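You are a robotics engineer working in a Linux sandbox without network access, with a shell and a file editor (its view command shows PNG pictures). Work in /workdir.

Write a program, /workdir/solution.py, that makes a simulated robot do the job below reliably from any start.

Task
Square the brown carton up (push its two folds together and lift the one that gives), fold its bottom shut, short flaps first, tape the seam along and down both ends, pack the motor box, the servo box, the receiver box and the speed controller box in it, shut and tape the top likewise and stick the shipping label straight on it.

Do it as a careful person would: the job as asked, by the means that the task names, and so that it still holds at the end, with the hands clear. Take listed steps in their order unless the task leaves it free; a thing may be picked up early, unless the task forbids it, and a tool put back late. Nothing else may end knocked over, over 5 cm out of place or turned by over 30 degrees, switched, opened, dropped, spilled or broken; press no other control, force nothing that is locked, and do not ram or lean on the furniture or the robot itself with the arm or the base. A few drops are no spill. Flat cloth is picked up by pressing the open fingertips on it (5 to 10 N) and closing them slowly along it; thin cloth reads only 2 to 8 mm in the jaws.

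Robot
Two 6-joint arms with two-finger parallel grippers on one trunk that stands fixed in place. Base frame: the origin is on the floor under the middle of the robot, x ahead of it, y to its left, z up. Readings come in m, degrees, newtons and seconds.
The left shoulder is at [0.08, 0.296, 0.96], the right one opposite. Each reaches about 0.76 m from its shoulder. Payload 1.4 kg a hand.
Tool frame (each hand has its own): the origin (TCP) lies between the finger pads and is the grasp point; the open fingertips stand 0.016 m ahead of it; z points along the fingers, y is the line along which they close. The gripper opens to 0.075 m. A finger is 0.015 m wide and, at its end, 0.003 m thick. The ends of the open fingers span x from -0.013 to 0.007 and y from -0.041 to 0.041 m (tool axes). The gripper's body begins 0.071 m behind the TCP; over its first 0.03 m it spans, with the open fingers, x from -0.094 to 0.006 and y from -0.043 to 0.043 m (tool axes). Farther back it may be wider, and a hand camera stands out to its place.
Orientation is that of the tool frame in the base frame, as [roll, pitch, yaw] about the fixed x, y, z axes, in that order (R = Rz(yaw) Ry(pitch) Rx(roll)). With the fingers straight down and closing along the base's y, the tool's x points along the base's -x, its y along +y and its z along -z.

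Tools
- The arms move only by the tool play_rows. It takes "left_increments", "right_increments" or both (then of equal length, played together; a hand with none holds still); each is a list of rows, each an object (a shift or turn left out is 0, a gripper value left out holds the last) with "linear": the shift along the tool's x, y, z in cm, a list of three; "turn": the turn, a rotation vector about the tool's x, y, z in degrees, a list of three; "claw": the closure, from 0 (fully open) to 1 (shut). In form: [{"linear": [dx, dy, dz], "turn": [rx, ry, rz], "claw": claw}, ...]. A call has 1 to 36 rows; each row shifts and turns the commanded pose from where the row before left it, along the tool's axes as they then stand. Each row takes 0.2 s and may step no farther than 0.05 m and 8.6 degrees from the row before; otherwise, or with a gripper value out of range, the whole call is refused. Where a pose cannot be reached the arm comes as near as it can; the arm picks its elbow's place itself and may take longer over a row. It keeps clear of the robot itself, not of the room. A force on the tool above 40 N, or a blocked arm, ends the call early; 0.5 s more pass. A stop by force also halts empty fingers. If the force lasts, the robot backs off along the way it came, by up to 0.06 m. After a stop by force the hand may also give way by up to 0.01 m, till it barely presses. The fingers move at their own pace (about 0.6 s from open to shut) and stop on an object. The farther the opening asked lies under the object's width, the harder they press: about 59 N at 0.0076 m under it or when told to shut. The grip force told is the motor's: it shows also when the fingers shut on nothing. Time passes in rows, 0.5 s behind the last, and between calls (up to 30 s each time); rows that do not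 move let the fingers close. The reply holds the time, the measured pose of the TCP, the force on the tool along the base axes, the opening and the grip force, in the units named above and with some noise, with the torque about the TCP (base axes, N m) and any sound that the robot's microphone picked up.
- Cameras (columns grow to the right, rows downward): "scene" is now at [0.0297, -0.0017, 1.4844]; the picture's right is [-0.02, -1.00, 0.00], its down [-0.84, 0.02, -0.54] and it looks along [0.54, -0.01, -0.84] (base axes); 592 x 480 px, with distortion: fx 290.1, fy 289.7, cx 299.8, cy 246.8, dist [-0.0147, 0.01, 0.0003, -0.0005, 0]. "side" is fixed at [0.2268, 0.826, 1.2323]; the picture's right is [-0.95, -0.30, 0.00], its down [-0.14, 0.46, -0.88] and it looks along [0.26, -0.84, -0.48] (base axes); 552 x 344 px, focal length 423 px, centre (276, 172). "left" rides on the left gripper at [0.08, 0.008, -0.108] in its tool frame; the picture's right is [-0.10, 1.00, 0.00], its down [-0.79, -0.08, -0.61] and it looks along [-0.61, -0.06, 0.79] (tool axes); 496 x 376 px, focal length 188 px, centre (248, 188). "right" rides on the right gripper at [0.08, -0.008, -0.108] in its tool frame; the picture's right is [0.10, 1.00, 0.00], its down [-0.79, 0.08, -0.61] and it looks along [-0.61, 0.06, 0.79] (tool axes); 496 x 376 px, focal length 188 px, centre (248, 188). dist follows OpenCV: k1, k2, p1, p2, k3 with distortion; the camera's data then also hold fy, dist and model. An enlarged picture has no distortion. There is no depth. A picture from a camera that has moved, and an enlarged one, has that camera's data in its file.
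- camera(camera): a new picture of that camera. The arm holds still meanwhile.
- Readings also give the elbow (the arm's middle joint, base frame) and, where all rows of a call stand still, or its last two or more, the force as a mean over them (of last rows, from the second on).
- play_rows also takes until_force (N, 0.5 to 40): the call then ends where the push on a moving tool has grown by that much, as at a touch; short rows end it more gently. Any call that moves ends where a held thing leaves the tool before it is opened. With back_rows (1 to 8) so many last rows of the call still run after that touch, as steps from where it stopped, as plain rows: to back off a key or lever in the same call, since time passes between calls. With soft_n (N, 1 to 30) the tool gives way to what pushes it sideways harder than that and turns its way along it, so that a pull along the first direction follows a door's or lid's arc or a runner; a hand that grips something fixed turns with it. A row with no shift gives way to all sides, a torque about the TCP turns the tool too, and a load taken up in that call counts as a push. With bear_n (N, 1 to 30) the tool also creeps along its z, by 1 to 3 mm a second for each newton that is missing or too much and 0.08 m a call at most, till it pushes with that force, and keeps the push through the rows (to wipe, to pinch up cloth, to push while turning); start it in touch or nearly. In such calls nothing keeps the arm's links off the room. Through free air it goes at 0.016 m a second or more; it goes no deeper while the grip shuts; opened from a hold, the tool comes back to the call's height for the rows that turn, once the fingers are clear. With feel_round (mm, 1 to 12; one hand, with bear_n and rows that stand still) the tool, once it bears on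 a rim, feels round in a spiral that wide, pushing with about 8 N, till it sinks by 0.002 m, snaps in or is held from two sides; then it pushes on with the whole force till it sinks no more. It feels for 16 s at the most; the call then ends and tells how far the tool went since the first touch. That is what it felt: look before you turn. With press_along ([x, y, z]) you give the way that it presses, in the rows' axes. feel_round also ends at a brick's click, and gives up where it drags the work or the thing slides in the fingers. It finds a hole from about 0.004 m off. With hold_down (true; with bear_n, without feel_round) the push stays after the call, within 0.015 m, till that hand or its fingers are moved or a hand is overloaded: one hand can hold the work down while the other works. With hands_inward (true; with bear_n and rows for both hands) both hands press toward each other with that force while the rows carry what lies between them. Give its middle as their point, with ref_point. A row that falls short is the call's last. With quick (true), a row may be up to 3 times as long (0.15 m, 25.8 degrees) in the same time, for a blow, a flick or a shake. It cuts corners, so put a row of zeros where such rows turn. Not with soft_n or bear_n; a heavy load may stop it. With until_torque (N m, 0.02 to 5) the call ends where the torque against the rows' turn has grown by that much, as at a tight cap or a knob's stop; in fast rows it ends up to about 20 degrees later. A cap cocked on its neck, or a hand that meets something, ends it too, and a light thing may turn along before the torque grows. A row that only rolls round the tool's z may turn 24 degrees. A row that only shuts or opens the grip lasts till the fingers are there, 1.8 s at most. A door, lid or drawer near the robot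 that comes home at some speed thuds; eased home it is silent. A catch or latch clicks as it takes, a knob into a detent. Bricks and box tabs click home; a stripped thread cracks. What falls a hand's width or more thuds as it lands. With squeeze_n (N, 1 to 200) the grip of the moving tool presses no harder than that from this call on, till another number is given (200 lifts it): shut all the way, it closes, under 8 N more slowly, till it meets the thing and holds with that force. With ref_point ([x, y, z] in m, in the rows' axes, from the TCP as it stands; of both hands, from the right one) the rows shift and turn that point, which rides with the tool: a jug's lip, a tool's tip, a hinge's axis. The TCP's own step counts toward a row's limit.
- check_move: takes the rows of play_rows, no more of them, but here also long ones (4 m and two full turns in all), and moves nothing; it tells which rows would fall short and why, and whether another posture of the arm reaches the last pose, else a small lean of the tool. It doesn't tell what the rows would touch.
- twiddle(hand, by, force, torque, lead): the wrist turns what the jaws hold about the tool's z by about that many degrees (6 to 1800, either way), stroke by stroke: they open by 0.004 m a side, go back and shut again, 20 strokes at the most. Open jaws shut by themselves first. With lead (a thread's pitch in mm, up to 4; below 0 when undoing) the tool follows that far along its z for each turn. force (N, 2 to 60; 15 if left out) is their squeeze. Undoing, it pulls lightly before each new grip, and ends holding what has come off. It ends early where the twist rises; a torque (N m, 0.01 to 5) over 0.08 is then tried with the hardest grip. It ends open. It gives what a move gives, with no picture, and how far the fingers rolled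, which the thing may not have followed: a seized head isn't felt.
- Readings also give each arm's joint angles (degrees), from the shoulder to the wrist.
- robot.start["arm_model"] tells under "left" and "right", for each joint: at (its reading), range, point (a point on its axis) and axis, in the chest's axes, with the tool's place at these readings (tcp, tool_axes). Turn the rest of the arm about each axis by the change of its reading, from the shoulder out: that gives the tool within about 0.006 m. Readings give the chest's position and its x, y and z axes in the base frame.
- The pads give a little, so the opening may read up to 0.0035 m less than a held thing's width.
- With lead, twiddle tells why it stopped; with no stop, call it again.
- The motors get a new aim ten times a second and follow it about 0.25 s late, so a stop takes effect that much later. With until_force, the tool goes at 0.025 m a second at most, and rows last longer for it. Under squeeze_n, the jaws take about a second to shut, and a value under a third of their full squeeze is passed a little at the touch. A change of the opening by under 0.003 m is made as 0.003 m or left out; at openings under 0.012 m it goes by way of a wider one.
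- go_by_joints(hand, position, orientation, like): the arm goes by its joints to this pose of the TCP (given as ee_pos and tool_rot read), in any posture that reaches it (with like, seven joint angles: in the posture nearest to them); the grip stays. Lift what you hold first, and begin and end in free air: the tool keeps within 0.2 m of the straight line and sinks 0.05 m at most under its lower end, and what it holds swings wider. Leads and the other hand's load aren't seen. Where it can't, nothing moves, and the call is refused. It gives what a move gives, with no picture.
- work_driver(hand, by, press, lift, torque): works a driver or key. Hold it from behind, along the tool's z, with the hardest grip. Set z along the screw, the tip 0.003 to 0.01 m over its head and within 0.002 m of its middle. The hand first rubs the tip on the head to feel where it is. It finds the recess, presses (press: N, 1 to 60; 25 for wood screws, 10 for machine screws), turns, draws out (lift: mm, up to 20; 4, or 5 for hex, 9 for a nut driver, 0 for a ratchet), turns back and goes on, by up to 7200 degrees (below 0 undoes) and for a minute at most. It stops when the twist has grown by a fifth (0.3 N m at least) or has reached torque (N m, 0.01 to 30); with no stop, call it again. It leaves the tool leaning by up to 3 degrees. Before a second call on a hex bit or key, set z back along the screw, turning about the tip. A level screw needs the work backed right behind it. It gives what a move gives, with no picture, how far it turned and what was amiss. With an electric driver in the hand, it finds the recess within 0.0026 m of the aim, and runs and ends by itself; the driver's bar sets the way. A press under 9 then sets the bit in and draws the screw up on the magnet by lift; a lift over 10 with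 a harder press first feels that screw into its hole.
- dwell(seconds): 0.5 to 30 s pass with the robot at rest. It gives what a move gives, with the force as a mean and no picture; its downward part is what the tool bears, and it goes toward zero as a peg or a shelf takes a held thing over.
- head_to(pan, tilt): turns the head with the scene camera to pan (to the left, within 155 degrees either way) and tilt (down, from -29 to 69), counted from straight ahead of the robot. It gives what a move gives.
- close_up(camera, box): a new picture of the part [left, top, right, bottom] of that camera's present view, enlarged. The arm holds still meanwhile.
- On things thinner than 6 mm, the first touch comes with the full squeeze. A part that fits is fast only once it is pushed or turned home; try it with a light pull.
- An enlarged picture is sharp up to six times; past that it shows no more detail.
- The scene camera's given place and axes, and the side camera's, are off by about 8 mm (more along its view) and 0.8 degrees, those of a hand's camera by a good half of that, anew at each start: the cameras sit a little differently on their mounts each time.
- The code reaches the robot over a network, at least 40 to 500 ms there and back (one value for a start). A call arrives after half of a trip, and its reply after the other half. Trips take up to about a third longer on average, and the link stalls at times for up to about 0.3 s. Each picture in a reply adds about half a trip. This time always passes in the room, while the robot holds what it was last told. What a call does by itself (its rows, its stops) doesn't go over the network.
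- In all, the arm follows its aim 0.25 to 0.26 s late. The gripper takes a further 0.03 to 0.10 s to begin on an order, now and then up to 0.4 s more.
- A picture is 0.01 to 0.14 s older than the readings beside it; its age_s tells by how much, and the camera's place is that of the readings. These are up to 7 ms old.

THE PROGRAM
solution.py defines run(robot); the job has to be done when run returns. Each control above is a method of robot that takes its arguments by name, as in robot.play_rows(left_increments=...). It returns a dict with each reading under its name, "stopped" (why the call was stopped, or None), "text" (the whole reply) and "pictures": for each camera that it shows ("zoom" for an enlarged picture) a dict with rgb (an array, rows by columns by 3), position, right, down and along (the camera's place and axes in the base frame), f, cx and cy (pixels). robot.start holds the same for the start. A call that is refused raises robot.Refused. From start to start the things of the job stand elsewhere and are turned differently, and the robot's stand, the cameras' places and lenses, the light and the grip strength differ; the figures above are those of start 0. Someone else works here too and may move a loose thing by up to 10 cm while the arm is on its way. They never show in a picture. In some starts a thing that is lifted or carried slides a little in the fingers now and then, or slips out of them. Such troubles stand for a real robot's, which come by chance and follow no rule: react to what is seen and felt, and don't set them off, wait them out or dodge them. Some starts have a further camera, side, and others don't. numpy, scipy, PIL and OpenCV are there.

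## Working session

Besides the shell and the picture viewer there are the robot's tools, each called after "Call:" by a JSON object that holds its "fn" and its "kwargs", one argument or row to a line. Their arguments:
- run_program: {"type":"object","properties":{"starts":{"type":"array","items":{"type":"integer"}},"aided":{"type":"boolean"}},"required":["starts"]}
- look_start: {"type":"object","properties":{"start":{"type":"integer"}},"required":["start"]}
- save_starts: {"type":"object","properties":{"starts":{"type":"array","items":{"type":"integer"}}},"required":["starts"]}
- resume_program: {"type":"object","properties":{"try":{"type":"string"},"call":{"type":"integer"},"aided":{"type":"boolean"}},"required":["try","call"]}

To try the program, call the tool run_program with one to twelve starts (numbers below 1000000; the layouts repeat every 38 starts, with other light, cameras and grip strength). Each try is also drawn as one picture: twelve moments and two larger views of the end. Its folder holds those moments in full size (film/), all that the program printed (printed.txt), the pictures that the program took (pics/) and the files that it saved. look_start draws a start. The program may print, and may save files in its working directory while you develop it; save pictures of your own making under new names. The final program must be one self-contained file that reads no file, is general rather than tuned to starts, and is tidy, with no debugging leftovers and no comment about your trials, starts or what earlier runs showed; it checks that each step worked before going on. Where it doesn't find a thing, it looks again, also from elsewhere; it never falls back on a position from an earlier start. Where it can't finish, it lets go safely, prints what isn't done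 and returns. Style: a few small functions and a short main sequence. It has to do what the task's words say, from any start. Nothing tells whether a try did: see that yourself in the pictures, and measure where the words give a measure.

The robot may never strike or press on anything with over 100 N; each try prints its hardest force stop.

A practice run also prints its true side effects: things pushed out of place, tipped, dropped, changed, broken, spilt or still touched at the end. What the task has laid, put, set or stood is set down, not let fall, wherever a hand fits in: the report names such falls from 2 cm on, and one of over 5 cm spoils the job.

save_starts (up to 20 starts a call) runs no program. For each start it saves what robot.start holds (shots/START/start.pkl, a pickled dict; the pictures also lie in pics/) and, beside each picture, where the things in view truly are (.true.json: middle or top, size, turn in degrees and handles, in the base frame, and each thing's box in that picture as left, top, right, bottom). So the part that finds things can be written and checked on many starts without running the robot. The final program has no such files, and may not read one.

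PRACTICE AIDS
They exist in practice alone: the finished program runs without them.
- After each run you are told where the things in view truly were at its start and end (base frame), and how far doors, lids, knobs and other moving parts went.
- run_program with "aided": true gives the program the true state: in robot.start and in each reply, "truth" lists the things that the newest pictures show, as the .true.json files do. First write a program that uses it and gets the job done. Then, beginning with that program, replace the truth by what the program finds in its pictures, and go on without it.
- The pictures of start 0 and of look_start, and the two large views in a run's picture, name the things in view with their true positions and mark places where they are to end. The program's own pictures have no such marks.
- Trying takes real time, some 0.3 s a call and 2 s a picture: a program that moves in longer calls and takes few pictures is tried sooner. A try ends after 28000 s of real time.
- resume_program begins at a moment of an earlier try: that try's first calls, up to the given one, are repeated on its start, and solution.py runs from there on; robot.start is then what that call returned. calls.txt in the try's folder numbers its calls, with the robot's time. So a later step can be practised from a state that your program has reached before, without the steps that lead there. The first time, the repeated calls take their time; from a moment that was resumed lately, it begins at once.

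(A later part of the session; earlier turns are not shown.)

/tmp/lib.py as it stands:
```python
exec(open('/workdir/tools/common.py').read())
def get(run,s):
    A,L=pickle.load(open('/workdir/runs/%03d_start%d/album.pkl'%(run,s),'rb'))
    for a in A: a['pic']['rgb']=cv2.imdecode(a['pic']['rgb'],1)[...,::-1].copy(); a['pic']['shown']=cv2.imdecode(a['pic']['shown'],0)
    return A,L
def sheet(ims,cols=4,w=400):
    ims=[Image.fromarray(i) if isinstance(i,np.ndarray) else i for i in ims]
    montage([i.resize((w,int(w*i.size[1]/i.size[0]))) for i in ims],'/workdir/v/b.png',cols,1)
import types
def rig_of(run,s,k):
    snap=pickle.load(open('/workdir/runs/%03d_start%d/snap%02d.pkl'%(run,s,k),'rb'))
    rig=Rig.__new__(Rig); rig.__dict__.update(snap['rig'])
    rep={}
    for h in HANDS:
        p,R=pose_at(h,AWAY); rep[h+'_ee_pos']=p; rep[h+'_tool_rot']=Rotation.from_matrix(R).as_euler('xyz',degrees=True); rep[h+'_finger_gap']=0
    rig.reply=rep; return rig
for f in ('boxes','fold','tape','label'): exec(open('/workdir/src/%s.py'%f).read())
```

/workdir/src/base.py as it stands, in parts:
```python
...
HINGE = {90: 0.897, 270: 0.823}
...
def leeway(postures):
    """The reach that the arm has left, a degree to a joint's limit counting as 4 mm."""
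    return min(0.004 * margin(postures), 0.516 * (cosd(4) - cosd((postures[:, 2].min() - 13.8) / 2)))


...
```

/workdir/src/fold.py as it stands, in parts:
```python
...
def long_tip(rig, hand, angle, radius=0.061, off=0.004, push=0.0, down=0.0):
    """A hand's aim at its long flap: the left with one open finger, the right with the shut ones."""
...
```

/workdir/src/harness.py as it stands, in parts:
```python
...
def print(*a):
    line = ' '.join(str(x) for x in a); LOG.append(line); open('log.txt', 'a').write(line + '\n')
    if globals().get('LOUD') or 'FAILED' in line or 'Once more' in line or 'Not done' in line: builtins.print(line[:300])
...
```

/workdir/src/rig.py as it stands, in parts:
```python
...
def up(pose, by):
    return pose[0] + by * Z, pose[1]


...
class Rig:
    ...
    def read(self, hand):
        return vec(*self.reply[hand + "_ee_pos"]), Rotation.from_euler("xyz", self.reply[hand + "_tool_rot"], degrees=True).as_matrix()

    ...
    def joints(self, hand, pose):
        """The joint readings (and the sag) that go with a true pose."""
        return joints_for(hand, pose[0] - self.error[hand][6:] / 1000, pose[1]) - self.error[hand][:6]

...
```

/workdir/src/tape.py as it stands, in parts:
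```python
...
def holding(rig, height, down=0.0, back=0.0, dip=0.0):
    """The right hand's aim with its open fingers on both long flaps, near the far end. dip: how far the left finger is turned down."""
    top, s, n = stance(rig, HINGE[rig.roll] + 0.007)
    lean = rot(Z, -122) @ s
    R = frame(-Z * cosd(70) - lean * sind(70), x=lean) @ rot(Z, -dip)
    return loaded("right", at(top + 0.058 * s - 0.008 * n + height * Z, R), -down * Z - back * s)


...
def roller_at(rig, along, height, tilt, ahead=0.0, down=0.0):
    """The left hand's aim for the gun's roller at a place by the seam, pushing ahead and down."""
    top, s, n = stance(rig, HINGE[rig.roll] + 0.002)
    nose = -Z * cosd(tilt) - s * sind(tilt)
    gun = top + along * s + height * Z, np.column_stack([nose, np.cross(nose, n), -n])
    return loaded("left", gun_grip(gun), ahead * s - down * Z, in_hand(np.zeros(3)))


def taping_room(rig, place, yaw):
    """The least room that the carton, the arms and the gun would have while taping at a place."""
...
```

Call:
{"fn": "run_program", "kwargs": {
  "starts": [88,113,93,77,81,76,78,83,86,90,92,94],
  "aided": true
}}

```text
start 88: the program ran to its end; ended at 1829 s after 705 calls; force stops 0; side effects: none; picture: runs/134_start88/film.png
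truly, at the start (base frame, m): brown carton middle [0.475, 0.285, 0.722], turned -90.0 degrees; motor box middle [0.344, -0.174, 0.739], turned -65.0 degrees; brown carton inside top [0.43, 0.285, 0.798], turned -90.0 degrees; servo box middle [0.511, -0.241, 0.735], turned 115.0 degrees; receiver box middle [0.432, -0.211, 0.732], turned -96.0 degrees; speed controller box middle [0.505, -0.089, 0.734], turned 131.0 degrees; shipping label middle [0.61, 0.48, 0.795], turned -90.0 degrees; hexacopter third motor middle [0.512, -0.619, 1.048], turned to -0.0 degrees (shut 0.0, open 360.0); brown carton left bottom flap middle [0.39, 0.315, 0.728], turned to 0.0 degrees (shut 90.0, open 0.0); brown carton front bottom flap middle [0.386, 0.285, 0.722], turned to 0.0 degrees (shut 90.0, open 0.0); brown carton left wall middle [0.475, 0.315, 0.728], turned to 2.0 degrees (shut 90.0, open 0.0); brown carton back bottom flap middle [0.386, 0.135, 0.731], turned to 0.0 degrees (shut 90.0, open 0.0); brown carton back wall middle [0.475, 0.135, 0.731], turned to 178.0 degrees (shut 90.0, open 0.0); brown carton left top flap middle [0.56, 0.315, 0.728], turned to 0.0 degrees (shut 90.0, open 0.0); brown carton front top flap middle [0.564, 0.285, 0.722], turned to 0.0 degrees (shut 90.0, open 0.0); near folding arm middle [0.566, -0.642, 1.194], turned to -0.0 degrees (shut 0.0, open 74.0)
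truly, at the end (base frame, m): brown carton middle [0.502, 0.022, 0.772], turned -141.0 degrees; motor box middle [0.461, 0.049, 0.745], turned 39.0 degrees; brown carton inside top [0.454, 0.082, 0.728], turned -141.0 degrees; servo box middle [0.518, 0.094, 0.742], turned -143.0 degrees; receiver box middle [0.398, 0.08, 0.739], turned 38.0 degrees; speed controller box middle [0.476, 0.138, 0.741], turned -139.0 degrees; shipping label middle [0.436, 0.095, 0.825], turned -51.0 degrees; hexacopter third motor middle [0.512, -0.619, 1.048], turned to -0.0 degrees (shut 0.0, open 360.0)
truly, parts that move: hexacopter third motor turns from 0 (shut) to 360 (open) degrees: -0 at the start, -0 to -0 on the way, -0 at the end; brown carton left bottom flap turns from 90 (shut) to 0 (open) degrees: 0 at the start, 0 to 144.5 on the way, 89.7 at the end; brown carton front bottom flap turns from 90 (shut) to 0 (open) degrees: 0 at the start, -1.5 to 90.4 on the way, 90 at the end; brown carton left wall turns from 90 (shut) to 0 (open) degrees: 2 at the start, 2 to 135 on the way, 90.7 at the end; brown carton back bottom flap turns from 90 (shut) to 0 (open) degrees: 0 at the start, -1.9 to 90.3 on the way, 90 at the end; brown carton back wall turns from 90 (shut) to 0 (open) degrees: 178 at the start, 45 to 178 on the way, 89.2 at the end; brown carton left top flap turns from 90 (shut) to 0 (open) degrees: 0 at the start, -106.8 to 139.9 on the way, 90 at the end; brown carton front top flap turns from 90 (shut) to 0 (open) degrees: 0 at the start, -19.1 to 90.3 on the way, 90.2 at the end

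start 113: the program ran to its end; ended at 1791 s after 674 calls; force stops 0; side effects: none; picture: runs/134_start113/film.png
truly, at the start (base frame, m): brown carton middle [0.339, 0.091, 0.722], turned -56.0 degrees; motor box middle [0.547, -0.364, 0.739], turned 53.0 degrees; brown carton inside top [0.302, 0.067, 0.798], turned -56.0 degrees; servo box middle [0.279, -0.166, 0.735], turned 17.0 degrees; receiver box middle [0.381, -0.291, 0.732], turned -99.0 degrees; speed controller box middle [0.488, -0.205, 0.734], turned 33.0 degrees; shipping label middle [0.529, 0.313, 0.795], turned -101.0 degrees; brown carton left bottom flap middle [0.251, 0.069, 0.728], turned to 0.0 degrees (shut 90.0, open 0.0); brown carton front bottom flap middle [0.265, 0.042, 0.722], turned to 0.0 degrees (shut 90.0, open 0.0); brown carton left wall middle [0.322, 0.116, 0.728], turned to 2.0 degrees (shut 90.0, open 0.0); brown carton left top flap middle [0.393, 0.164, 0.728], turned to 0.0 degrees (shut 90.0, open 0.0); brown carton front top flap middle [0.413, 0.141, 0.722], turned to 0.0 degrees (shut 90.0, open 0.0); brown carton back bottom flap middle [0.348, -0.083, 0.731], turned to 0.0 degrees (shut 90.0, open 0.0); brown carton back wall middle [0.422, -0.033, 0.731], turned to 178.0 degrees (shut 90.0, open 0.0); brown carton right bottom flap middle [0.368, -0.105, 0.724], turned to -0.0 degrees (shut 90.0, open 0.0); brown carton back top flap middle [0.496, 0.016, 0.731], turned to 0.0 degrees (shut 90.0, open 0.0)
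truly, at the end (base frame, m): brown carton middle [0.476, 0.016, 0.772], turned -146.0 degrees; motor box middle [0.439, 0.045, 0.745], turned 33.0 degrees; brown carton inside top [0.433, 0.08, 0.728], turned -146.0 degrees; servo box middle [0.505, 0.084, 0.742], turned 34.0 degrees; receiver box middle [0.373, 0.08, 0.739], turned -146.0 degrees; speed controller box middle [0.458, 0.13, 0.741], turned 36.0 degrees; shipping label middle [0.412, 0.093, 0.825], turned -57.0 degrees; hexacopter third motor middle [0.412, -0.769, 1.048], turned to -0.0 degrees (shut 0.0, open 360.0)
truly, parts that move: brown carton left bottom flap turns from 90 (shut) to 0 (open) degrees: 0 at the start, 0 to 146.1 on the way, 89.7 at the end; brown carton front bottom flap turns from 90 (shut) to 0 (open) degrees: 0 at the start, -1.5 to 90.3 on the way, 90 at the end; brown carton left wall turns from 90 (shut) to 0 (open) degrees: 2 at the start, 2 to 135.1 on the way, 89.9 at the end; brown carton left top flap turns from 90 (shut) to 0 (open) degrees: 0 at the start, -107.3 to 137.1 on the way, 90 at the end; brown carton front top flap turns from 90 (shut) to 0 (open) degrees: 0 at the start, -19.9 to 90.3 on the way, 90.2 at the end; brown carton back bottom flap turns from 90 (shut) to 0 (open) degrees: 0 at the start, -1.5 to 90.3 on the way, 90 at the end; brown carton back wall turns from 90 (shut) to 0 (open) degrees: 178 at the start, 45 to 178 on the way, 90.1 at the end; brown carton right bottom flap turns from 90 (shut) to 0 (open) degrees: -0 at the start, -0 to 145.2 on the way, 89.7 at the end

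start 93: the program ran to its end; ended at 2030 s after 738 calls; force stops 0; side effects: none; picture: runs/134_start93/film.png
truly, at the start (base frame, m): brown carton middle [0.473, 0.007, 0.722], turned -80.0 degrees; motor box middle [0.577, -0.337, 0.739], turned -8.0 degrees; brown carton inside top [0.429, 0.0, 0.798], turned -80.0 degrees; servo box middle [0.404, -0.349, 0.735], turned -104.0 degrees; receiver box middle [0.496, -0.348, 0.732], turned 93.0 degrees; speed controller box middle [0.395, -0.457, 0.734], turned -178.0 degrees; shipping label middle [0.588, 0.27, 0.795], turned -89.0 degrees; brown carton back bottom flap middle [0.411, -0.156, 0.731], turned to 0.0 degrees (shut 90.0, open 0.0); brown carton right bottom flap middle [0.42, -0.185, 0.724], turned to -0.0 degrees (shut 90.0, open 0.0); brown carton back wall middle [0.499, -0.141, 0.731], turned to 178.0 degrees (shut 90.0, open 0.0); brown carton right wall middle [0.504, -0.171, 0.724], turned to 2.0 degrees (shut 90.0, open 0.0); red tape gun middle [0.518, 0.459, 0.749], turned -8.0 degrees; brown carton front bottom flap middle [0.386, -0.008, 0.722], turned to 0.0 degrees (shut 90.0, open 0.0); brown carton left bottom flap middle [0.385, 0.022, 0.728], turned to 0.0 degrees (shut 90.0, open 0.0); brown carton back top flap middle [0.586, -0.126, 0.731], turned to 0.0 degrees (shut 90.0, open 0.0); brown carton left wall middle [0.468, 0.037, 0.728], turned to 2.0 degrees (shut 90.0, open 0.0)
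truly, at the end (base frame, m): brown carton middle [0.482, -0.009, 0.772], turned -146.0 degrees; motor box middle [0.442, 0.017, 0.745], turned -56.0 degrees; brown carton inside top [0.438, 0.054, 0.728], turned -146.0 degrees; servo box middle [0.507, 0.061, 0.742], turned -144.0 degrees; receiver box middle [0.379, 0.051, 0.739], turned 36.0 degrees; speed controller box middle [0.463, 0.104, 0.741], turned -144.0 degrees; shipping label middle [0.414, 0.064, 0.826], turned -56.0 degrees
truly, parts that move: brown carton back bottom flap turns from 90 (shut) to 0 (open) degrees: 0 at the start, -1.3 to 90.3 on the way, 90 at the end; brown carton right bottom flap turns from 90 (shut) to 0 (open) degrees: -0 at the start, -0 to 143.9 on the way, 89.7 at the end; brown carton back wall turns from 90 (shut) to 0 (open) degrees: 178 at the start, 45 to 178 on the way, 90 at the end; brown carton right wall turns from 90 (shut) to 0 (open) degrees: 2 at the start, 2 to 135 on the way, 90 at the end; brown carton front bottom flap turns from 90 (shut) to 0 (open) degrees: 0 at the start, 0 to 90.3 on the way, 90 at the end; brown carton left bottom flap turns from 90 (shut) to 0 (open) degrees: 0 at the start, 0 to 143.5 on the way, 89.7 at the end; brown carton back top flap turns from 90 (shut) to 0 (open) degrees: 0 at the start, -29.3 to 90.3 on the way, 90.3 at the end; brown carton left wall turns from 90 (shut) to 0 (open) degrees: 2 at the start, 2 to 135 on the way, 90 at the end
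Once more, since the servo box is not in the fingers.

start 77: the program ran to its end; ended at 1325 s after 574 calls; force stops 0; side effects: none; picture: runs/134_start77/film.png
truly, at the start (base frame, m): brown carton middle [0.482, 0.095, 0.722], turned -60.0 degrees; motor box middle [0.394, -0.186, 0.739], turned 21.0 degrees; brown carton inside top [0.443, 0.072, 0.798], turned -60.0 degrees; servo box middle [0.595, -0.183, 0.735], turned 65.0 degrees; receiver box middle [0.707, -0.149, 0.732], turned 125.0 degrees; speed controller box middle [0.504, -0.313, 0.734], turned 29.0 degrees; shipping label middle [0.672, 0.355, 0.795], turned -110.0 degrees; hexacopter third motor middle [0.562, -0.719, 1.048], turned to -0.0 degrees (shut 0.0, open 360.0); red tape gun middle [0.561, 0.572, 0.749], turned 22.0 degrees; near folding arm middle [0.616, -0.742, 1.194], turned to -0.0 degrees (shut 0.0, open 74.0)
truly, at the end (base frame, m): brown carton middle [0.466, 0.099, 0.846], turned -89.0 degrees; motor box middle [0.384, -0.352, 0.739], turned -9.0 degrees; brown carton inside top [0.542, 0.1, 0.891], turned -89.0 degrees; servo box middle [0.403, -0.426, 0.735], turned 9.0 degrees; receiver box middle [0.707, -0.149, 0.732], turned 125.0 degrees; speed controller box middle [0.476, -0.365, 0.734], turned -70.0 degrees; shipping label middle [0.672, 0.355, 0.795], turned -110.0 degrees; red tape gun middle [0.437, 0.479, 0.749], turned 89.0 degrees
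truly, parts that move: hexacopter third motor turns from 0 (shut) to 360 (open) degrees: -0 at the start, -0 to -0 on the way, -0 at the end; near folding arm turns from 0 (shut) to 74 (open) degrees: -0 at the start, -0 to -0 on the way, -0 at the end; brown carton left wall turns from 90 (shut) to 0 (open) degrees: 2 at the start, 2 to 135 on the way, 89.1 at the end; brown carton left top flap turns from 90 (shut) to 0 (open) degrees: 0 at the start, 0 to 0 on the way, -0 at the end; brown carton left bottom flap turns from 90 (shut) to 0 (open) degrees: 0 at the start, 0 to 144.5 on the way, 87.8 at the end; brown carton front top flap turns from 90 (shut) to 0 (open) degrees: 0 at the start, 0 to 10.3 on the way, 1 at the end; brown carton front bottom flap turns from 90 (shut) to 0 (open) degrees: 0 at the start, 0 to 90.3 on the way, 53.3 at the end; brown carton back wall turns from 90 (shut) to 0 (open) degrees: 178 at the start, 45 to 178 on the way, 90.9 at the end
Once more, since the right hand cannot reach [ 0.55 -0.03  1.05].
Once more, since the left hand cannot reach [0.68 0.19 1.05].
Once more, since the right hand cannot reach [ 0.55 -0.03  1.05].
Once more, since the right hand cannot reach [ 0.55 -0.03  1.05].
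Once more, since the right hand cannot reach [ 0.55 -0.04  1.05].
FAILED in tape_seam call 574 File "solution.py", line 2116, in run | File "solution.py", line 1840, in tape_seam | File "solution.py", line 1008, in persist | raise Trouble(what) | <run_path>.Trouble: the tape does not hold

start 81: the program ran to its end; ended at 1789 s after 735 calls; force stops 0; side effects: none; picture: runs/134_start81/film.png
truly, at the start (base frame, m): motor box middle [0.511, -0.213, 0.739], turned -2.0 degrees; brown carton inside top [0.33, 0.185, 0.798], turned -90.0 degrees; servo box middle [0.253, -0.158, 0.735], turned 134.0 degrees; receiver box middle [0.382, -0.158, 0.732], turned 101.0 degrees; speed controller box middle [0.446, -0.342, 0.734], turned 11.0 degrees; shipping label middle [0.51, 0.38, 0.795], turned -90.0 degrees; brown carton left bottom flap middle [0.29, 0.215, 0.728], turned to 0.0 degrees (shut 90.0, open 0.0); brown carton left wall middle [0.375, 0.215, 0.728], turned to 2.0 degrees (shut 90.0, open 0.0); brown carton front bottom flap middle [0.286, 0.185, 0.722], turned to 0.0 degrees (shut 90.0, open 0.0); brown carton left top flap middle [0.46, 0.215, 0.728], turned to 0.0 degrees (shut 90.0, open 0.0); brown carton back bottom flap middle [0.286, 0.035, 0.731], turned to 0.0 degrees (shut 90.0, open 0.0); brown carton back wall middle [0.375, 0.035, 0.731], turned to 178.0 degrees (shut 90.0, open 0.0); brown carton front top flap middle [0.464, 0.185, 0.722], turned to 0.0 degrees (shut 90.0, open 0.0); brown carton back top flap middle [0.464, 0.035, 0.731], turned to 0.0 degrees (shut 90.0, open 0.0); label feeder middle [0.536, 0.38, 0.757], turned -90.0 degrees; red tape gun middle [0.409, 0.534, 0.749], turned 10.0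 degrees
truly, at the end (base frame, m): brown carton middle [0.478, 0.02, 0.772], turned -144.0 degrees; motor box middle [0.438, 0.052, 0.745], turned 36.0 degrees; brown carton inside top [0.433, 0.082, 0.728], turned -144.0 degrees; servo box middle [0.499, 0.094, 0.742], turned 35.0 degrees; receiver box middle [0.377, 0.082, 0.739], turned 37.0 degrees; speed controller box middle [0.458, 0.139, 0.741], turned 36.0 degrees; shipping label middle [0.41, 0.097, 0.825], turned -53.0 degrees; hexacopter third motor middle [0.412, -0.719, 1.048], turned to -0.0 degrees (shut 0.0, open 360.0); red tape gun middle [0.407, 0.532, 0.749], turned 10.0 degrees
truly, parts that move: brown carton left bottom flap turns from 90 (shut) to 0 (open) degrees: 0 at the start, 0 to 147.9 on the way, 89.7 at the end; brown carton left wall turns from 90 (shut) to 0 (open) degrees: 2 at the start, 2 to 135 on the way, 90.8 at the end; brown carton front bottom flap turns from 90 (shut) to 0 (open) degrees: 0 at the start, 0 to 90.3 on the way, 90 at the end; brown carton left top flap turns from 90 (shut) to 0 (open) degrees: 0 at the start, -112.1 to 143 on the way, 90 at the end; brown carton back bottom flap turns from 90 (shut) to 0 (open) degrees: 0 at the start, -1.5 to 90.3 on the way, 90 at the end; brown carton back wall turns from 90 (shut) to 0 (open) degrees: 178 at the start, 45 to 178 on the way, 89.2 at the end; brown carton front top flap turns from 90 (shut) to 0 (open) degrees: 0 at the start, -24.4 to 90.3 on the way, 90.2 at the end; brown carton back top flap turns from 90 (shut) to 0 (open) degrees: 0 at the start, -30.3 to 90.3 on the way, 90.3 at the end
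Once more, since the receiver box is not in the fingers.
Once more, since the fold has not given.
Once more, since the fold has not given.

start 76: the program ran to its end; ended at 1951 s after 747 calls; force stops 0; side effects: none; picture: runs/134_start76/film.png
truly, at the start (base frame, m): motor box middle [0.406, 0.032, 0.739], turned -177.0 degrees; brown carton inside top [0.407, 0.175, 0.798], turned -4.0 degrees; servo box middle [0.434, -0.137, 0.735], turned -73.0 degrees; receiver box middle [0.612, -0.155, 0.732], turned -17.0 degrees; speed controller box middle [0.387, -0.302, 0.734], turned 140.0 degrees; shipping label middle [0.557, 0.403, 0.795], turned -95.0 degrees; brown carton left top flap middle [0.387, 0.307, 0.728], turned to 0.0 degrees (shut 90.0, open 0.0); brown carton left wall middle [0.38, 0.222, 0.728], turned to 2.0 degrees (shut 90.0, open 0.0); brown carton front top flap middle [0.417, 0.308, 0.722], turned to 0.0 degrees (shut 90.0, open 0.0); brown carton left bottom flap middle [0.374, 0.137, 0.728], turned to 0.0 degrees (shut 90.0, open 0.0); brown carton front bottom flap middle [0.404, 0.131, 0.722], turned to 0.0 degrees (shut 90.0, open 0.0); brown carton back top flap middle [0.567, 0.297, 0.731], turned to 0.0 degrees (shut 90.0, open 0.0); brown carton back wall middle [0.56, 0.208, 0.731], turned to 178.0 degrees (shut 90.0, open 0.0); label feeder middle [0.583, 0.401, 0.757], turned -95.0 degrees; brown carton back bottom flap middle [0.553, 0.12, 0.731], turned to 0.0 degrees (shut 90.0, open 0.0); near folding arm middle [0.516, -0.692, 1.194], turned to -0.0 degrees (shut 0.0, open 74.0)
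truly, at the end (base frame, m): brown carton middle [0.477, 0.012, 0.772], turned -145.0 degrees; motor box middle [0.435, 0.038, 0.745], turned -144.0 degrees; servo box middle [0.499, 0.082, 0.742], turned 37.0 degrees; receiver box middle [0.373, 0.07, 0.739], turned 36.0 degrees; speed controller box middle [0.454, 0.125, 0.741], turned -144.0 degrees; shipping label middle [0.412, 0.091, 0.826], turned -56.0 degrees; hexacopter third motor middle [0.462, -0.669, 1.048], turned to -0.0 degrees (shut 0.0, open 360.0)
truly, parts that move: brown carton left top flap turns from 90 (shut) to 0 (open) degrees: 0 at the start, -104.1 to 136.8 on the way, 90 at the end; brown carton left wall turns from 90 (shut) to 0 (open) degrees: 2 at the start, 2 to 135 on the way, 89.6 at the end; brown carton front top flap turns from 90 (shut) to 0 (open) degrees: 0 at the start, -21.1 to 90.3 on the way, 90.2 at the end; brown carton left bottom flap turns from 90 (shut) to 0 (open) degrees: 0 at the start, 0 to 147.8 on the way, 89.7 at the end; brown carton front bottom flap turns from 90 (shut) to 0 (open) degrees: 0 at the start, -1.5 to 90.3 on the way, 90 at the end; brown carton back top flap turns from 90 (shut) to 0 (open) degrees: 0 at the start, -30.2 to 90.3 on the way, 90.3 at the end; brown carton back wall turns from 90 (shut) to 0 (open) degrees: 178 at the start, 45 to 178 on the way, 90.4 at the end; brown carton back bottom flap turns from 90 (shut) to 0 (open) degrees: 0 at the start, -0.9 to 90.3 on the way, 90 at the end
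Once more, since the fold has not given.
Once more, since the fold has not given.
Once more, since a hand was stopped.

start 78: the program ran to its end; ended at 2039 s after 741 calls; force stops 0; side effects: none; picture: runs/134_start78/film.png
truly, at the start (base frame, m): brown carton middle [0.45, 0.055, 0.722], turned -83.0 degrees; motor box middle [0.435, -0.269, 0.739], turned -161.0 degrees; brown carton inside top [0.406, 0.05, 0.798], turned -83.0 degrees; servo box middle [0.303, -0.261, 0.735], turned -160.0 degrees; receiver box middle [0.531, -0.375, 0.732], turned 16.0 degrees; speed controller box middle [0.544, -0.277, 0.734], turned -4.0 degrees; shipping label middle [0.514, 0.271, 0.795], turned -90.0 degrees; brown carton left bottom flap middle [0.362, 0.074, 0.728], turned to 0.0 degrees (shut 90.0, open 0.0); brown carton front bottom flap middle [0.362, 0.044, 0.722], turned to 0.0 degrees (shut 90.0, open 0.0); brown carton left wall middle [0.446, 0.085, 0.728], turned to 2.0 degrees (shut 90.0, open 0.0); brown carton back bottom flap middle [0.38, -0.105, 0.731], turned to 0.0 degrees (shut 90.0, open 0.0); brown carton left top flap middle [0.53, 0.095, 0.728], turned to 0.0 degrees (shut 90.0, open 0.0); brown carton back wall middle [0.468, -0.094, 0.731], turned to 178.0 degrees (shut 90.0, open 0.0); brown carton right bottom flap middle [0.388, -0.134, 0.724], turned to -0.0 degrees (shut 90.0, open 0.0); brown carton front top flap middle [0.538, 0.066, 0.722], turned to 0.0 degrees (shut 90.0, open 0.0); brown carton back top flap middle [0.556, -0.083, 0.731], turned to 0.0 degrees (shut 90.0, open 0.0)
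truly, at the end (base frame, m): brown carton middle [0.482, -0.013, 0.772], turned -144.0 degrees; motor box middle [0.439, 0.014, 0.745], turned -144.0 degrees; brown carton inside top [0.437, 0.049, 0.728], turned -144.0 degrees; servo box middle [0.502, 0.056, 0.742], turned -144.0 degrees; receiver box middle [0.376, 0.045, 0.739], turned 36.0 degrees; speed controller box middle [0.459, 0.102, 0.741], turned 38.0 degrees; shipping label middle [0.416, 0.065, 0.825], turned -51.0 degrees
truly, parts that move: brown carton left bottom flap turns from 90 (shut) to 0 (open) degrees: 0 at the start, -0.2 to 143.1 on the way, 89.7 at the end; brown carton front bottom flap turns from 90 (shut) to 0 (open) degrees: 0 at the start, 0 to 90.3 on the way, 90 at the end; brown carton left wall turns from 90 (shut) to 0 (open) degrees: 2 at the start, 2 to 135 on the way, 90.4 at the end; brown carton back bottom flap turns from 90 (shut) to 0 (open) degrees: 0 at the start, -0.1 to 90.3 on the way, 90 at the end; brown carton left top flap turns from 90 (shut) to 0 (open) degrees: 0 at the start, -103.6 to 139 on the way, 90 at the end; brown carton back wall turns from 90 (shut) to 0 (open) degrees: 178 at the start, 45 to 178 on the way, 89.6 at the end; brown carton right bottom flap turns from 90 (shut) to 0 (open) degrees: -0 at the start, -0 to 145 on the way, 89.7 at the end; brown carton front top flap turns from 90 (shut) to 0 (open) degrees: 0 at the start, -18.2 to 90.3 on the way, 90.2 at the end
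Once more, since the motor box has been moved.

start 83: the program ran to its end; ended at 1707 s after 662 calls; force stops 0; side effects: none; picture: runs/134_start83/film.png
truly, at the start (base frame, m): motor box middle [0.565, -0.395, 0.739], turned 45.0 degrees; brown carton inside top [0.482, -0.011, 0.798], turned -93.0 degrees; servo box middle [0.381, -0.485, 0.735], turned 108.0 degrees; receiver box middle [0.318, -0.225, 0.732], turned 52.0 degrees; speed controller box middle [0.431, -0.322, 0.734], turned 73.0 degrees; shipping label middle [0.52, 0.274, 0.795], turned -93.0 degrees; brown carton right bottom flap middle [0.433, -0.189, 0.724], turned to -0.0 degrees (shut 90.0, open 0.0); brown carton back bottom flap middle [0.43, -0.159, 0.731], turned to 0.0 degrees (shut 90.0, open 0.0); brown carton right wall middle [0.518, -0.194, 0.724], turned to 2.0 degrees (shut 90.0, open 0.0); brown carton back wall middle [0.519, -0.163, 0.731], turned to 178.0 degrees (shut 90.0, open 0.0); brown carton left bottom flap middle [0.443, 0.021, 0.728], turned to 0.0 degrees (shut 90.0, open 0.0); brown carton front bottom flap middle [0.438, -0.009, 0.722], turned to 0.0 degrees (shut 90.0, open 0.0); brown carton right top flap middle [0.602, -0.198, 0.724], turned to -0.0 degrees (shut 90.0, open 0.0); brown carton left wall middle [0.528, 0.017, 0.728], turned to 2.0 degrees (shut 90.0, open 0.0); brown carton back top flap middle [0.608, -0.168, 0.731], turned to 0.0 degrees (shut 90.0, open 0.0); label feeder middle [0.546, 0.273, 0.757], turned -93.0 degrees
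truly, at the end (base frame, m): brown carton middle [0.482, -0.02, 0.772], turned -146.0 degrees; motor box middle [0.439, 0.009, 0.745], turned 34.0 degrees; brown carton inside top [0.439, 0.044, 0.728], turned -146.0 degrees; servo box middle [0.504, 0.047, 0.742], turned -146.0 degrees; receiver box middle [0.375, 0.04, 0.739], turned 36.0 degrees; speed controller box middle [0.463, 0.093, 0.741], turned 36.0 degrees; shipping label middle [0.415, 0.052, 0.825], turned -57.0 degrees
truly, parts that move: brown carton right bottom flap turns from 90 (shut) to 0 (open) degrees: -0 at the start, -0 to 145.5 on the way, 89.7 at the end; brown carton back bottom flap turns from 90 (shut) to 0 (open) degrees: 0 at the start, -1.5 to 90.3 on the way, 90 at the end; brown carton right wall turns from 90 (shut) to 0 (open) degrees: 2 at the start, 2 to 135 on the way, 89.3 at the end; brown carton back wall turns from 90 (shut) to 0 (open) degrees: 178 at the start, 45 to 178 on the way, 90.7 at the end; brown carton left bottom flap turns from 90 (shut) to 0 (open) degrees: 0 at the start, 0 to 143.4 on the way, 89.7 at the end; brown carton front bottom flap turns from 90 (shut) to 0 (open) degrees: 0 at the start, -1.5 to 90.3 on the way, 90 at the end; brown carton right top flap turns from 90 (shut) to 0 (open) degrees: -0 at the start, -110.5 to 142.8 on the way, 90 at the end; brown carton left wall turns from 90 (shut) to 0 (open) degrees: 2 at the start, 2 to 135 on the way, 89.3 at the end
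Once more, since the receiver box has been moved.

start 86: the program ran to its end; ended at 1728 s after 662 calls; force stops 0; side effects: none; picture: runs/134_start86/film.png
truly, at the start (base frame, m): brown carton middle [0.492, 0.102, 0.722], turned -104.0 degrees; motor box middle [0.378, -0.291, 0.739], turned 86.0 degrees; brown carton inside top [0.448, 0.113, 0.798], turned -104.0 degrees; servo box middle [0.295, -0.37, 0.735], turned 89.0 degrees; receiver box middle [0.389, -0.388, 0.732], turned 0.0 degrees; speed controller box middle [0.465, -0.21, 0.734], turned 2.0 degrees; shipping label middle [0.56, 0.33, 0.795], turned -90.0 degrees; brown carton left bottom flap middle [0.416, 0.152, 0.728], turned to 0.0 degrees (shut 90.0, open 0.0); brown carton front bottom flap middle [0.405, 0.123, 0.722], turned to 0.0 degrees (shut 90.0, open 0.0); brown carton left wall middle [0.499, 0.131, 0.728], turned to 2.0 degrees (shut 90.0, open 0.0); brown carton back bottom flap middle [0.37, -0.022, 0.731], turned to 0.0 degrees (shut 90.0, open 0.0); brown carton back wall middle [0.456, -0.043, 0.731], turned to 178.0 degrees (shut 90.0, open 0.0); brown carton left top flap middle [0.581, 0.111, 0.728], turned to 0.0 degrees (shut 90.0, open 0.0); brown carton front top flap middle [0.578, 0.081, 0.722], turned to 0.0 degrees (shut 90.0, open 0.0); brown carton back top flap middle [0.542, -0.065, 0.731], turned to 0.0 degrees (shut 90.0, open 0.0); label feeder middle [0.586, 0.33, 0.757], turned -90.0 degrees
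truly, at the end (base frame, m): brown carton middle [0.483, 0.013, 0.772], turned -147.0 degrees; motor box middle [0.445, 0.044, 0.745], turned 34.0 degrees; brown carton inside top [0.442, 0.078, 0.728], turned -147.0 degrees; servo box middle [0.507, 0.085, 0.742], turned 34.0 degrees; receiver box middle [0.38, 0.076, 0.739], turned 34.0 degrees; speed controller box middle [0.468, 0.129, 0.741], turned 34.0 degrees; shipping label middle [0.421, 0.091, 0.825], turned -58.0 degrees; hexacopter third motor middle [0.462, -0.769, 1.048], turned to -0.0 degrees (shut 0.0, open 360.0)
truly, parts that move: brown carton left bottom flap turns from 90 (shut) to 0 (open) degrees: 0 at the start, 0 to 144.4 on the way, 89.7 at the end; brown carton front bottom flap turns from 90 (shut) to 0 (open) degrees: 0 at the start, -1.5 to 90.3 on the way, 90 at the end; brown carton left wall turns from 90 (shut) to 0 (open) degrees: 2 at the start, 2 to 135 on the way, 90 at the end; brown carton back bottom flap turns from 90 (shut) to 0 (open) degrees: 0 at the start, -1.5 to 90.3 on the way, 90 at the end; brown carton back wall turns from 90 (shut) to 0 (open) degrees: 178 at the start, 45 to 178 on the way, 90 at the end; brown carton left top flap turns from 90 (shut) to 0 (open) degrees: 0 at the start, -105.7 to 137.1 on the way, 90 at the end; brown carton front top flap turns from 90 (shut) to 0 (open) degrees: 0 at the start, -19 to 90.3 on the way, 90.2 at the end; brown carton back top flap turns from 90 (shut) to 0 (open) degrees: 0 at the start, -32.9 to 90.3 on the way, 90.3 at the end
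Once more, since the speed controller box is not in the fingers.

start 90: the program ran to its end; ended at 1617 s after 633 calls; force stops 0; side effects: none; picture: runs/134_start90/film.png
truly, at the start (base frame, m): brown carton middle [0.48, 0.169, 0.722], turned -85.0 degrees; motor box middle [0.452, -0.309, 0.739], turned 126.0 degrees; brown carton inside top [0.436, 0.165, 0.798], turned -85.0 degrees; servo box middle [0.349, -0.3, 0.735], turned -77.0 degrees; receiver box middle [0.509, -0.149, 0.732], turned 32.0 degrees; speed controller box middle [0.398, -0.151, 0.734], turned -84.0 degrees; shipping label middle [0.544, 0.407, 0.795], turned -91.0 degrees; brown carton left bottom flap middle [0.393, 0.192, 0.728], turned to 0.0 degrees (shut 90.0, open 0.0); brown carton front bottom flap middle [0.392, 0.162, 0.722], turned to 0.0 degrees (shut 90.0, open 0.0); brown carton left wall middle [0.478, 0.199, 0.728], turned to 2.0 degrees (shut 90.0, open 0.0); brown carton back bottom flap middle [0.404, 0.012, 0.731], turned to 0.0 degrees (shut 90.0, open 0.0); brown carton back wall middle [0.492, 0.02, 0.731], turned to 178.0 degrees (shut 90.0, open 0.0); brown carton left top flap middle [0.562, 0.206, 0.728], turned to 0.0 degrees (shut 90.0, open 0.0); brown carton right wall middle [0.495, -0.011, 0.724], turned to 2.0 degrees (shut 90.0, open 0.0); brown carton front top flap middle [0.569, 0.176, 0.722], turned to 0.0 degrees (shut 90.0, open 0.0); hexacopter second motor middle [0.737, -0.493, 1.045], turned to 0.0 degrees (shut 0.0, open 360.0)
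truly, at the end (base frame, m): brown carton middle [0.485, 0.006, 0.772], turned -145.0 degrees; motor box middle [0.448, 0.032, 0.745], turned -145.0 degrees; brown carton inside top [0.441, 0.069, 0.728], turned -145.0 degrees; servo box middle [0.509, 0.076, 0.742], turned -145.0 degrees; receiver box middle [0.385, 0.068, 0.739], turned 36.0 degrees; speed controller box middle [0.466, 0.123, 0.741], turned 35.0 degrees; shipping label middle [0.424, 0.082, 0.826], turned -56.0 degrees; hexacopter third motor middle [0.462, -0.669, 1.048], turned to -0.0 degrees (shut 0.0, open 360.0)
truly, parts that move: brown carton left bottom flap turns from 90 (shut) to 0 (open) degrees: 0 at the start, 0 to 144.3 on the way, 89.7 at the end; brown carton front bottom flap turns from 90 (shut) to 0 (open) degrees: 0 at the start, -1.5 to 90.4 on the way, 90 at the end; brown carton left wall turns from 90 (shut) to 0 (open) degrees: 2 at the start, 2 to 135 on the way, 90.3 at the end; brown carton back bottom flap turns from 90 (shut) to 0 (open) degrees: 0 at the start, -1.5 to 90.3 on the way, 90 at the end; brown carton back wall turns from 90 (shut) to 0 (open) degrees: 178 at the start, 45 to 178 on the way, 89.7 at the end; brown carton left top flap turns from 90 (shut) to 0 (open) degrees: 0 at the start, -110.2 to 138.8 on the way, 90 at the end; brown carton right wall turns from 90 (shut) to 0 (open) degrees: 2 at the start, 2 to 92.5 on the way, 90.3 at the end; brown carton front top flap turns from 90 (shut) to 0 (open) degrees: 0 at the start, -22.9 to 90.3 on the way, 90.2 at the end

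start 92: the program ran to its end; ended at 1814 s after 710 calls; force stops 0; side effects: none; picture: runs/134_start92/film.png
truly, at the start (base frame, m): brown carton middle [0.425, 0.285, 0.722], turned -90.0 degrees; motor box middle [0.38, -0.246, 0.739], turned 86.0 degrees; brown carton inside top [0.38, 0.285, 0.798], turned -90.0 degrees; servo box middle [0.366, -0.129, 0.735], turned -169.0 degrees; receiver box middle [0.476, -0.243, 0.732], turned -78.0 degrees; speed controller box middle [0.602, 0.076, 0.734], turned 78.0 degrees; shipping label middle [0.56, 0.48, 0.795], turned -90.0 degrees; brown carton left bottom flap middle [0.34, 0.315, 0.728], turned to 0.0 degrees (shut 90.0, open 0.0); brown carton front bottom flap middle [0.336, 0.285, 0.722], turned to 0.0 degrees (shut 90.0, open 0.0); brown carton back bottom flap middle [0.336, 0.135, 0.731], turned to 0.0 degrees (shut 90.0, open 0.0); brown carton left wall middle [0.425, 0.315, 0.728], turned to 2.0 degrees (shut 90.0, open 0.0); brown carton back wall middle [0.425, 0.135, 0.731], turned to 178.0 degrees (shut 90.0, open 0.0); brown carton right wall middle [0.425, 0.105, 0.724], turned to 2.0 degrees (shut 90.0, open 0.0); brown carton left top flap middle [0.51, 0.315, 0.728], turned to 0.0 degrees (shut 90.0, open 0.0); brown carton front top flap middle [0.514, 0.285, 0.722], turned to 0.0 degrees (shut 90.0, open 0.0); brown carton back top flap middle [0.514, 0.135, 0.731], turned to 0.0 degrees (shut 90.0, open 0.0)
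truly, at the end (base frame, m): brown carton middle [0.487, 0.023, 0.772], turned -139.0 degrees; motor box middle [0.446, 0.043, 0.745], turned 40.0 degrees; brown carton inside top [0.436, 0.081, 0.728], turned -139.0 degrees; servo box middle [0.5, 0.092, 0.742], turned -138.0 degrees; receiver box middle [0.381, 0.07, 0.739], turned -137.0 degrees; speed controller box middle [0.456, 0.136, 0.741], turned 43.0 degrees; shipping label middle [0.419, 0.096, 0.825], turned -49.0 degrees
truly, parts that move: brown carton left bottom flap turns from 90 (shut) to 0 (open) degrees: 0 at the start, 0 to 144.9 on the way, 89.7 at the end; brown carton front bottom flap turns from 90 (shut) to 0 (open) degrees: 0 at the start, -1.5 to 90.3 on the way, 90 at the end; brown carton back bottom flap turns from 90 (shut) to 0 (open) degrees: 0 at the start, -1.5 to 90.3 on the way, 90 at the end; brown carton left wall turns from 90 (shut) to 0 (open) degrees: 2 at the start, 2 to 135 on the way, 91.2 at the end; brown carton back wall turns from 90 (shut) to 0 (open) degrees: 178 at the start, 45 to 178 on the way, 88.8 at the end; brown carton right wall turns from 90 (shut) to 0 (open) degrees: 2 at the start, 2 to 92.5 on the way, 91.2 at the end; brown carton left top flap turns from 90 (shut) to 0 (open) degrees: 0 at the start, -110.1 to 142.2 on the way, 90 at the end; brown carton front top flap turns from 90 (shut) to 0 (open) degrees: 0 at the start, -23 to 90.3 on the way, 90.2 at the end

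start 94: the program ran to its end; ended at 1875 s after 700 calls; force stops 0; side effects: none; picture: runs/134_start94/film.png
truly, at the start (base frame, m): brown carton middle [0.471, 0.06, 0.722], turned -120.0 degrees; motor box middle [0.262, -0.347, 0.739], turned 161.0 degrees; brown carton inside top [0.433, 0.083, 0.798], turned -120.0 degrees; servo box middle [0.404, -0.328, 0.735], turned 38.0 degrees; receiver box middle [0.561, -0.202, 0.732], turned 162.0 degrees; speed controller box middle [0.287, -0.235, 0.734], turned -137.0 degrees; shipping label middle [0.505, 0.312, 0.795], turned -104.0 degrees; brown carton right wall middle [0.38, -0.096, 0.724], turned to 2.0 degrees (shut 90.0, open 0.0); brown carton back wall middle [0.396, -0.069, 0.731], turned to 178.0 degrees (shut 90.0, open 0.0); brown carton right top flap middle [0.454, -0.138, 0.724], turned to -0.0 degrees (shut 90.0, open 0.0); brown carton back top flap middle [0.473, -0.114, 0.731], turned to 0.0 degrees (shut 90.0, open 0.0); brown carton right bottom flap middle [0.307, -0.053, 0.724], turned to -0.0 degrees (shut 90.0, open 0.0); brown carton back bottom flap middle [0.319, -0.025, 0.731], turned to 0.0 degrees (shut 90.0, open 0.0); red tape gun middle [0.517, 0.483, 0.749], turned 2.0 degrees; label feeder middle [0.53, 0.306, 0.757], turned -104.0 degrees; brown carton front top flap middle [0.548, 0.015, 0.722], turned to 0.0 degrees (shut 90.0, open 0.0)
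truly, at the end (base frame, m): brown carton middle [0.482, -0.004, 0.772], turned -146.0 degrees; motor box middle [0.445, 0.021, 0.745], turned -146.0 degrees; brown carton inside top [0.439, 0.06, 0.728], turned -146.0 degrees; servo box middle [0.504, 0.063, 0.742], turned 33.0 degrees; receiver box middle [0.382, 0.056, 0.739], turned 34.0 degrees; speed controller box middle [0.465, 0.113, 0.741], turned -146.0 degrees; shipping label middle [0.417, 0.076, 0.826], turned -56.0 degrees; hexacopter third motor middle [0.412, -0.769, 1.048], turned to -0.0 degrees (shut 0.0, open 360.0)
truly, parts that move: brown carton right wall turns from 90 (shut) to 0 (open) degrees: 2 at the start, 2 to 135 on the way, 90.6 at the end; brown carton back wall turns from 90 (shut) to 0 (open) degrees: 178 at the start, 45 to 178 on the way, 89.4 at the end; brown carton right top flap turns from 90 (shut) to 0 (open) degrees: -0 at the start, -105.6 to 135.5 on the way, 90 at the end; brown carton back top flap turns from 90 (shut) to 0 (open) degrees: 0 at the start, -32.6 to 90.3 on the way, 90.3 at the end; brown carton right bottom flap turns from 90 (shut) to 0 (open) degrees: -0 at the start, -0.7 to 145 on the way, 89.7 at the end; brown carton back bottom flap turns from 90 (shut) to 0 (open) degrees: 0 at the start, -0.9 to 90.3 on the way, 90 at the end; brown carton front top flap turns from 90 (shut) to 0 (open) degrees: 0 at the start, -19.2 to 90.3 on the way, 90.2 at the end; brown carton front bottom flap turns from 90 (shut) to 0 (open) degrees: 0 at the start, 0 to 90.3 on the way, 90 at the end
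Once more, since the receiver box is not in the fingers.
```

```bash
cd /workdir; sed -n '/== 8/,$p' runs/134_start77/log.txt | cut -c1-150 | head -70; cat > /tmp/st.py <<'E'
import os; exec(open('/tmp/lib.py').read())
for run,s in ((134,77),(133,33),(133,69),(134,88),(134,92),(133,70),(134,81)):
    rig=rig_of(run,s,8); print(s,np.round(rig.edges,3),rig.station,rig.seam,round(taping_room(rig,rig.station,rig.seam),4))
    for rig.roll in HINGE:
        rig.carton=np.r_[rig.station,rig.seam,90,np.zeros(8)]
        P=[holding(rig,0.085,dip=12),holding(rig,0.06,dip=12),holding(rig,0,15,4),holding(rig,0.05),up(holding(rig,0.05),0.015),long_tip(rig,'right',0,0.07,0.038)]
        Lf=[roller_at(rig,*p) for p in ((-0.15,-0.02,-8),(-0.092,0.044,-6),(0.085,0.012,47),(0.135,-0.008,55),(0.12,-0.061,55),(0.12,-0.061,21),(0.145,-0.055,38))]
        print('   ',rig.roll,'right',[round(1000*leeway(rig.joints('right',p)[None])) for p in P],'left',[round(1000*leeway(rig.joints('left',p)[None])) for p in Lf], 'q',rig.joints('right',P[0]).round())
E
python3 /tmp/st.py
```

```text
== 8 fold_long_flaps done: call 320, clock 689, cpu 17
   #321 carton r90 434 40 38 92 |  s0.15 err -1 0 1 0 ?
   #324 carton r90 433 40 39 92 |  s0.15 err -2 -1 1 1 ?
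   #326 carton r90 433 40 38 92 | 57 51 s0.15 err -2 -1 1 0 ?
   #327 carton r90 433 40 38 92 |  s0.15 err -1 0 1 0 ?
   #330 handle 6 6 0 ('err', '4 -3 0', -0.5)
   #336 gun in hand 64 -20 8
   #340 gun in hand 64 -21 8
   #340 carton r90 438 35 38 92 |  s0.10 err -1 -1 1 1 1 flaps 87 90 90 90 ? ? ? 0
   #342 tape_seam the right forearm leant on something, up to 5 N
   #343 tape_seam the right forearm leant on something, up to 5 N
   #343 roller (-0.14, -0.04, -8) at -140 -6 -42 al -8 shift 0 4 gap 22
   #344 tape_seam heard: rip
   #344 roller (-0.116, -0.04, -8, 5) at -110 -2 -43 al -9 shift 0 5 gap 22
   #345 tape_seam heard: rip
   #345 roller (-0.12, -0.004, -8, 6.5) at -100 -2 -9 al -10 shift 10 6 gap 22
   #346 roller (-0.096, 0.024, -6) at -88 3 22 al -6 shift 10 4 gap 22
   #347 roller (-0.094, 0.012, -6, 0, 2) at -86 6 14 al -6 shift 10 0 gap 22
   #348 roller (-0.091, 0.012, -6, 0, 9.5) at -87 0 11 al -6 shift 10 -1 gap 22
   #349 roller (-0.063, 0.012, -2, 0, 9.5) at -64 -1 11 al -1 shift 10 0 gap 22
Once more, since the right hand cannot reach [ 0.55 -0.03  1.05].
   #352 tape_seam heard: snap
   #360 carton r90 441 47 34 90 |  s0.15 err 1 2 1 0 ?
   #361 bare 11 of 15
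   #363 carton r90 441 47 34 90 |  s0.14 err 1 2 1 0 ?
   #364 bare 11 of 15
   #365 carton r90 441 47 34 90 | 54 54 s0.18 err 1 2 1 0 ?
   #366 carton r90 441 47 34 90 |  s0.18 err 1 2 1 0 ?
   #369 handle 6 7 0 ('err', '4 -3 0', -1.1)
   #375 gun in hand 64 -20 8
   #379 gun in hand 63 -20 8
   #379 carton r90 443 44 34 90 |  s0.12 err 2 1 1 0 0 flaps 89 90 90 90 ? ? ? 0
   #383 roller (-0.14, -0.04, -8) at -141 -4 -41 al -8 shift 0 3 gap 22
   #384 tape_seam heard: rip
   #384 roller (-0.116, -0.04, -8, 5) at -115 -1 -42 al -8 shift 0 3 gap 22
   #385 tape_seam heard: rip
   #385 roller (-0.12, -0.004, -8, 6.5) at -110 -2 -8 al -8 shift 5 5 gap 22
   #386 tape_seam heard: rip
   #386 roller (-0.096, 0.024, -6) at -90 1 23 al -6 shift 5 4 gap 22
   #387 roller (-0.094, 0.012, -6, 0, 2) at -87 8 19 al -6 shift 5 -2 gap 22
   #388 roller (-0.091, 0.012, -6, 0, 9.5) at -87 0 16 al -6 shift 5 -2 gap 22
   #389 roller (-0.063, 0.012, -2, 0, 9.5) at -64 1 15 al -1 shift 5 -3 gap 22
   #391 tape_seam heard: snap
   #391 roller (-0.005, 0.012, 8, 0, 9.5) at -6 -1 14 al 9 shift 5 -2 gap 22
   #392 roller (0.055, 0.012, 25, 0, 8) at 53 -3 13 al 26 shift 5 0 gap 22
   #393 gun in hand 73 -23 11
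   #393 carton r90 443 45 34 90 |  s0.11 err 1 1 1 0 0 flaps 50 90 92 93 ? 2 ? ?
   #396 roller (0.085, 0.012, 47, 0, 2) at 89 1 13 al 47 shift 5 -1 gap 22
   #397 roller (0.112, -0.009008833723568956, 49) at 96 -3 10 al 54 shift 5 2 gap 22
   #398 roller (0.11800000000000001, -0.009008833723568956, 49) at 101 -3 10 al 55 shift 5 4 gap 22
   #399 roller (0.12400000000000001, -0.009008833723568956, 49) at 106 -3 10 al 55 shift 5 6 gap 22
   #400 roller (0.13, -0.009008833723568956, 49) at 111 -1 10 al 55 shift 5 6 gap 22
Once more, since the left hand cannot reach [0.68 0.19 1.05].
   #412 carton r90 434 54 25 88 |  s0.12 err -2 1 1 0 ?
   #413 bare 5 of 15
   #414 note tape gun [0.4454 0.4863 0.749 ] [ -49.  407. -310.] 45
   #415 carton r90 434 54 26 88 |  s0.12 err -2 1 1 1 ?
   #416 bare 3 of 15
   #417 carton r90 434 54 26 88 |  s0.12 err -2 1 1 1 ?
   #426 carton r90 432 42 40 88 |  s0.11 err 1 1 1 0 ?
   #435 carton r90 435 40 38 90 |  s0.10 err 2 2 1 -1 ?
   #436 note tape gun [0.4458 0.4864 0.749 ] [ -48.  407. -310.] 45
   #438 handle 5 7 0 ('err', '4 -3 0', -1.3)
   #444 gun in hand 62 -19 12
   #448 gun in hand 63 -20 12
   #448 carton r90 438 32 38 90 |  s0.12 err 1 1 1 0 0 flaps 88 90 90 90 ? ? ? 0
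   #451 tape_seam the right forearm leant on something, up to 8 N
   #452 tape_seam the right forearm leant on something, up to 6 N
   #452 roller (-0.14, -0.04, -8) at -140 -6 -44 al -8 shift 0 4 gap 22
   #453 roller (-0.116, -0.04, -8, 5) at -112 -2 -42 al -9 shift 0 5 gap 22
77 [ 0.352 -0.476  0.72 ] [0.437 0.04 ] 36 0.0223
    90 right [80, 90, 102, 85, 79, 32] left [191, 186, 60, 13, 37, 123, 54] q [ 29.  34.  79.  17.  31. -52.]
    270 right [105, 111, 112, 104, 101, 61] left [143, 179, 84, 28, 44, 144, 72] q [ 29.  39.  89.   3.  31. -52.]
33 [ 0.352 -0.432  0.796] [0.437 0.04 ] 36 0.0223
    90 right [67, 77, 87, 71, 66, 18] left [189, 187, 65, 18, 43, 128, 59] q [ 27.  38.  73.  24.  30. -49.]
    270 right [91, 97, 97, 89, 87, 46] left [139, 177, 90, 33, 51, 142, 78] q [ 27.  42.  83.  10.  30. -49.]
69 [ 0.346 -0.476  0.768] [0.431 0.06 ] 36 0.0307
    90 right [73, 82, 93, 77, 71, 29] left [179, 195, 61, 13, 37, 125, 54] q [ 31.  36.  76.  18.  33. -49.]
    270 right [97, 102, 103, 95, 92, 58] left [129, 168, 85, 27, 44, 130, 72] q [ 31.  41.  86.   4.  33. -49.]
88 [ 0.3   -0.38   0.816] [0.425 0.08 ] 36 0.0335
    90 right [60, 70, 80, 64, 59, 23] left [161, 209, 79, 30, 57, 121, 73] q [ 33.  40.  70.  20.  34. -48.]
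    270 right [84, 89, 89, 82, 79, 51] left [106, 149, 84, 47, 66, 121, 84] q [ 33.  44.  80.   6.  34. -48.]
92 [ 0.256 -0.384  0.812] [0.425 0.08 ] 36 0.0335
    90 right [70, 79, 90, 74, 69, 32] left [162, 206, 71, 22, 49, 116, 65] q [ 33.  37.  75.  16.  35. -41.]
    270 right [93, 99, 99, 91, 89, 60] left [107, 151, 80, 39, 58, 116, 81] q [ 33.  42.  84.   2.  35. -41.]
70 [ 0.348 -0.524  0.672] [0.433 0.06 ] 36 0.0281
    90 right [85, 95, 106, 89, 84, 42] left [174, 199, 50, -5, 24, 116, 43] q [ 31.  33.  81.  12.  34. -46.]
    270 right [110, 115, 116, 108, 105, 70] left [126, 166, 73, 13, 29, 124, 59] q [ 31.  38.  90.  -2.  34. -46.]
81 [ 0.204 -0.48   0.716] [0.425 0.08 ] 36 0.0335
    90 right [72, 81, 92, 76, 71, 35] left [165, 206, 79, 31, 58, 121, 74] q [ 33.  37.  76.  15.  34. -43.]
    270 right [96, 101, 102, 94, 91, 63] left [110, 152, 84, 48, 67, 121, 85] q [ 33.  41.  85.   0.  34. -43.]
```

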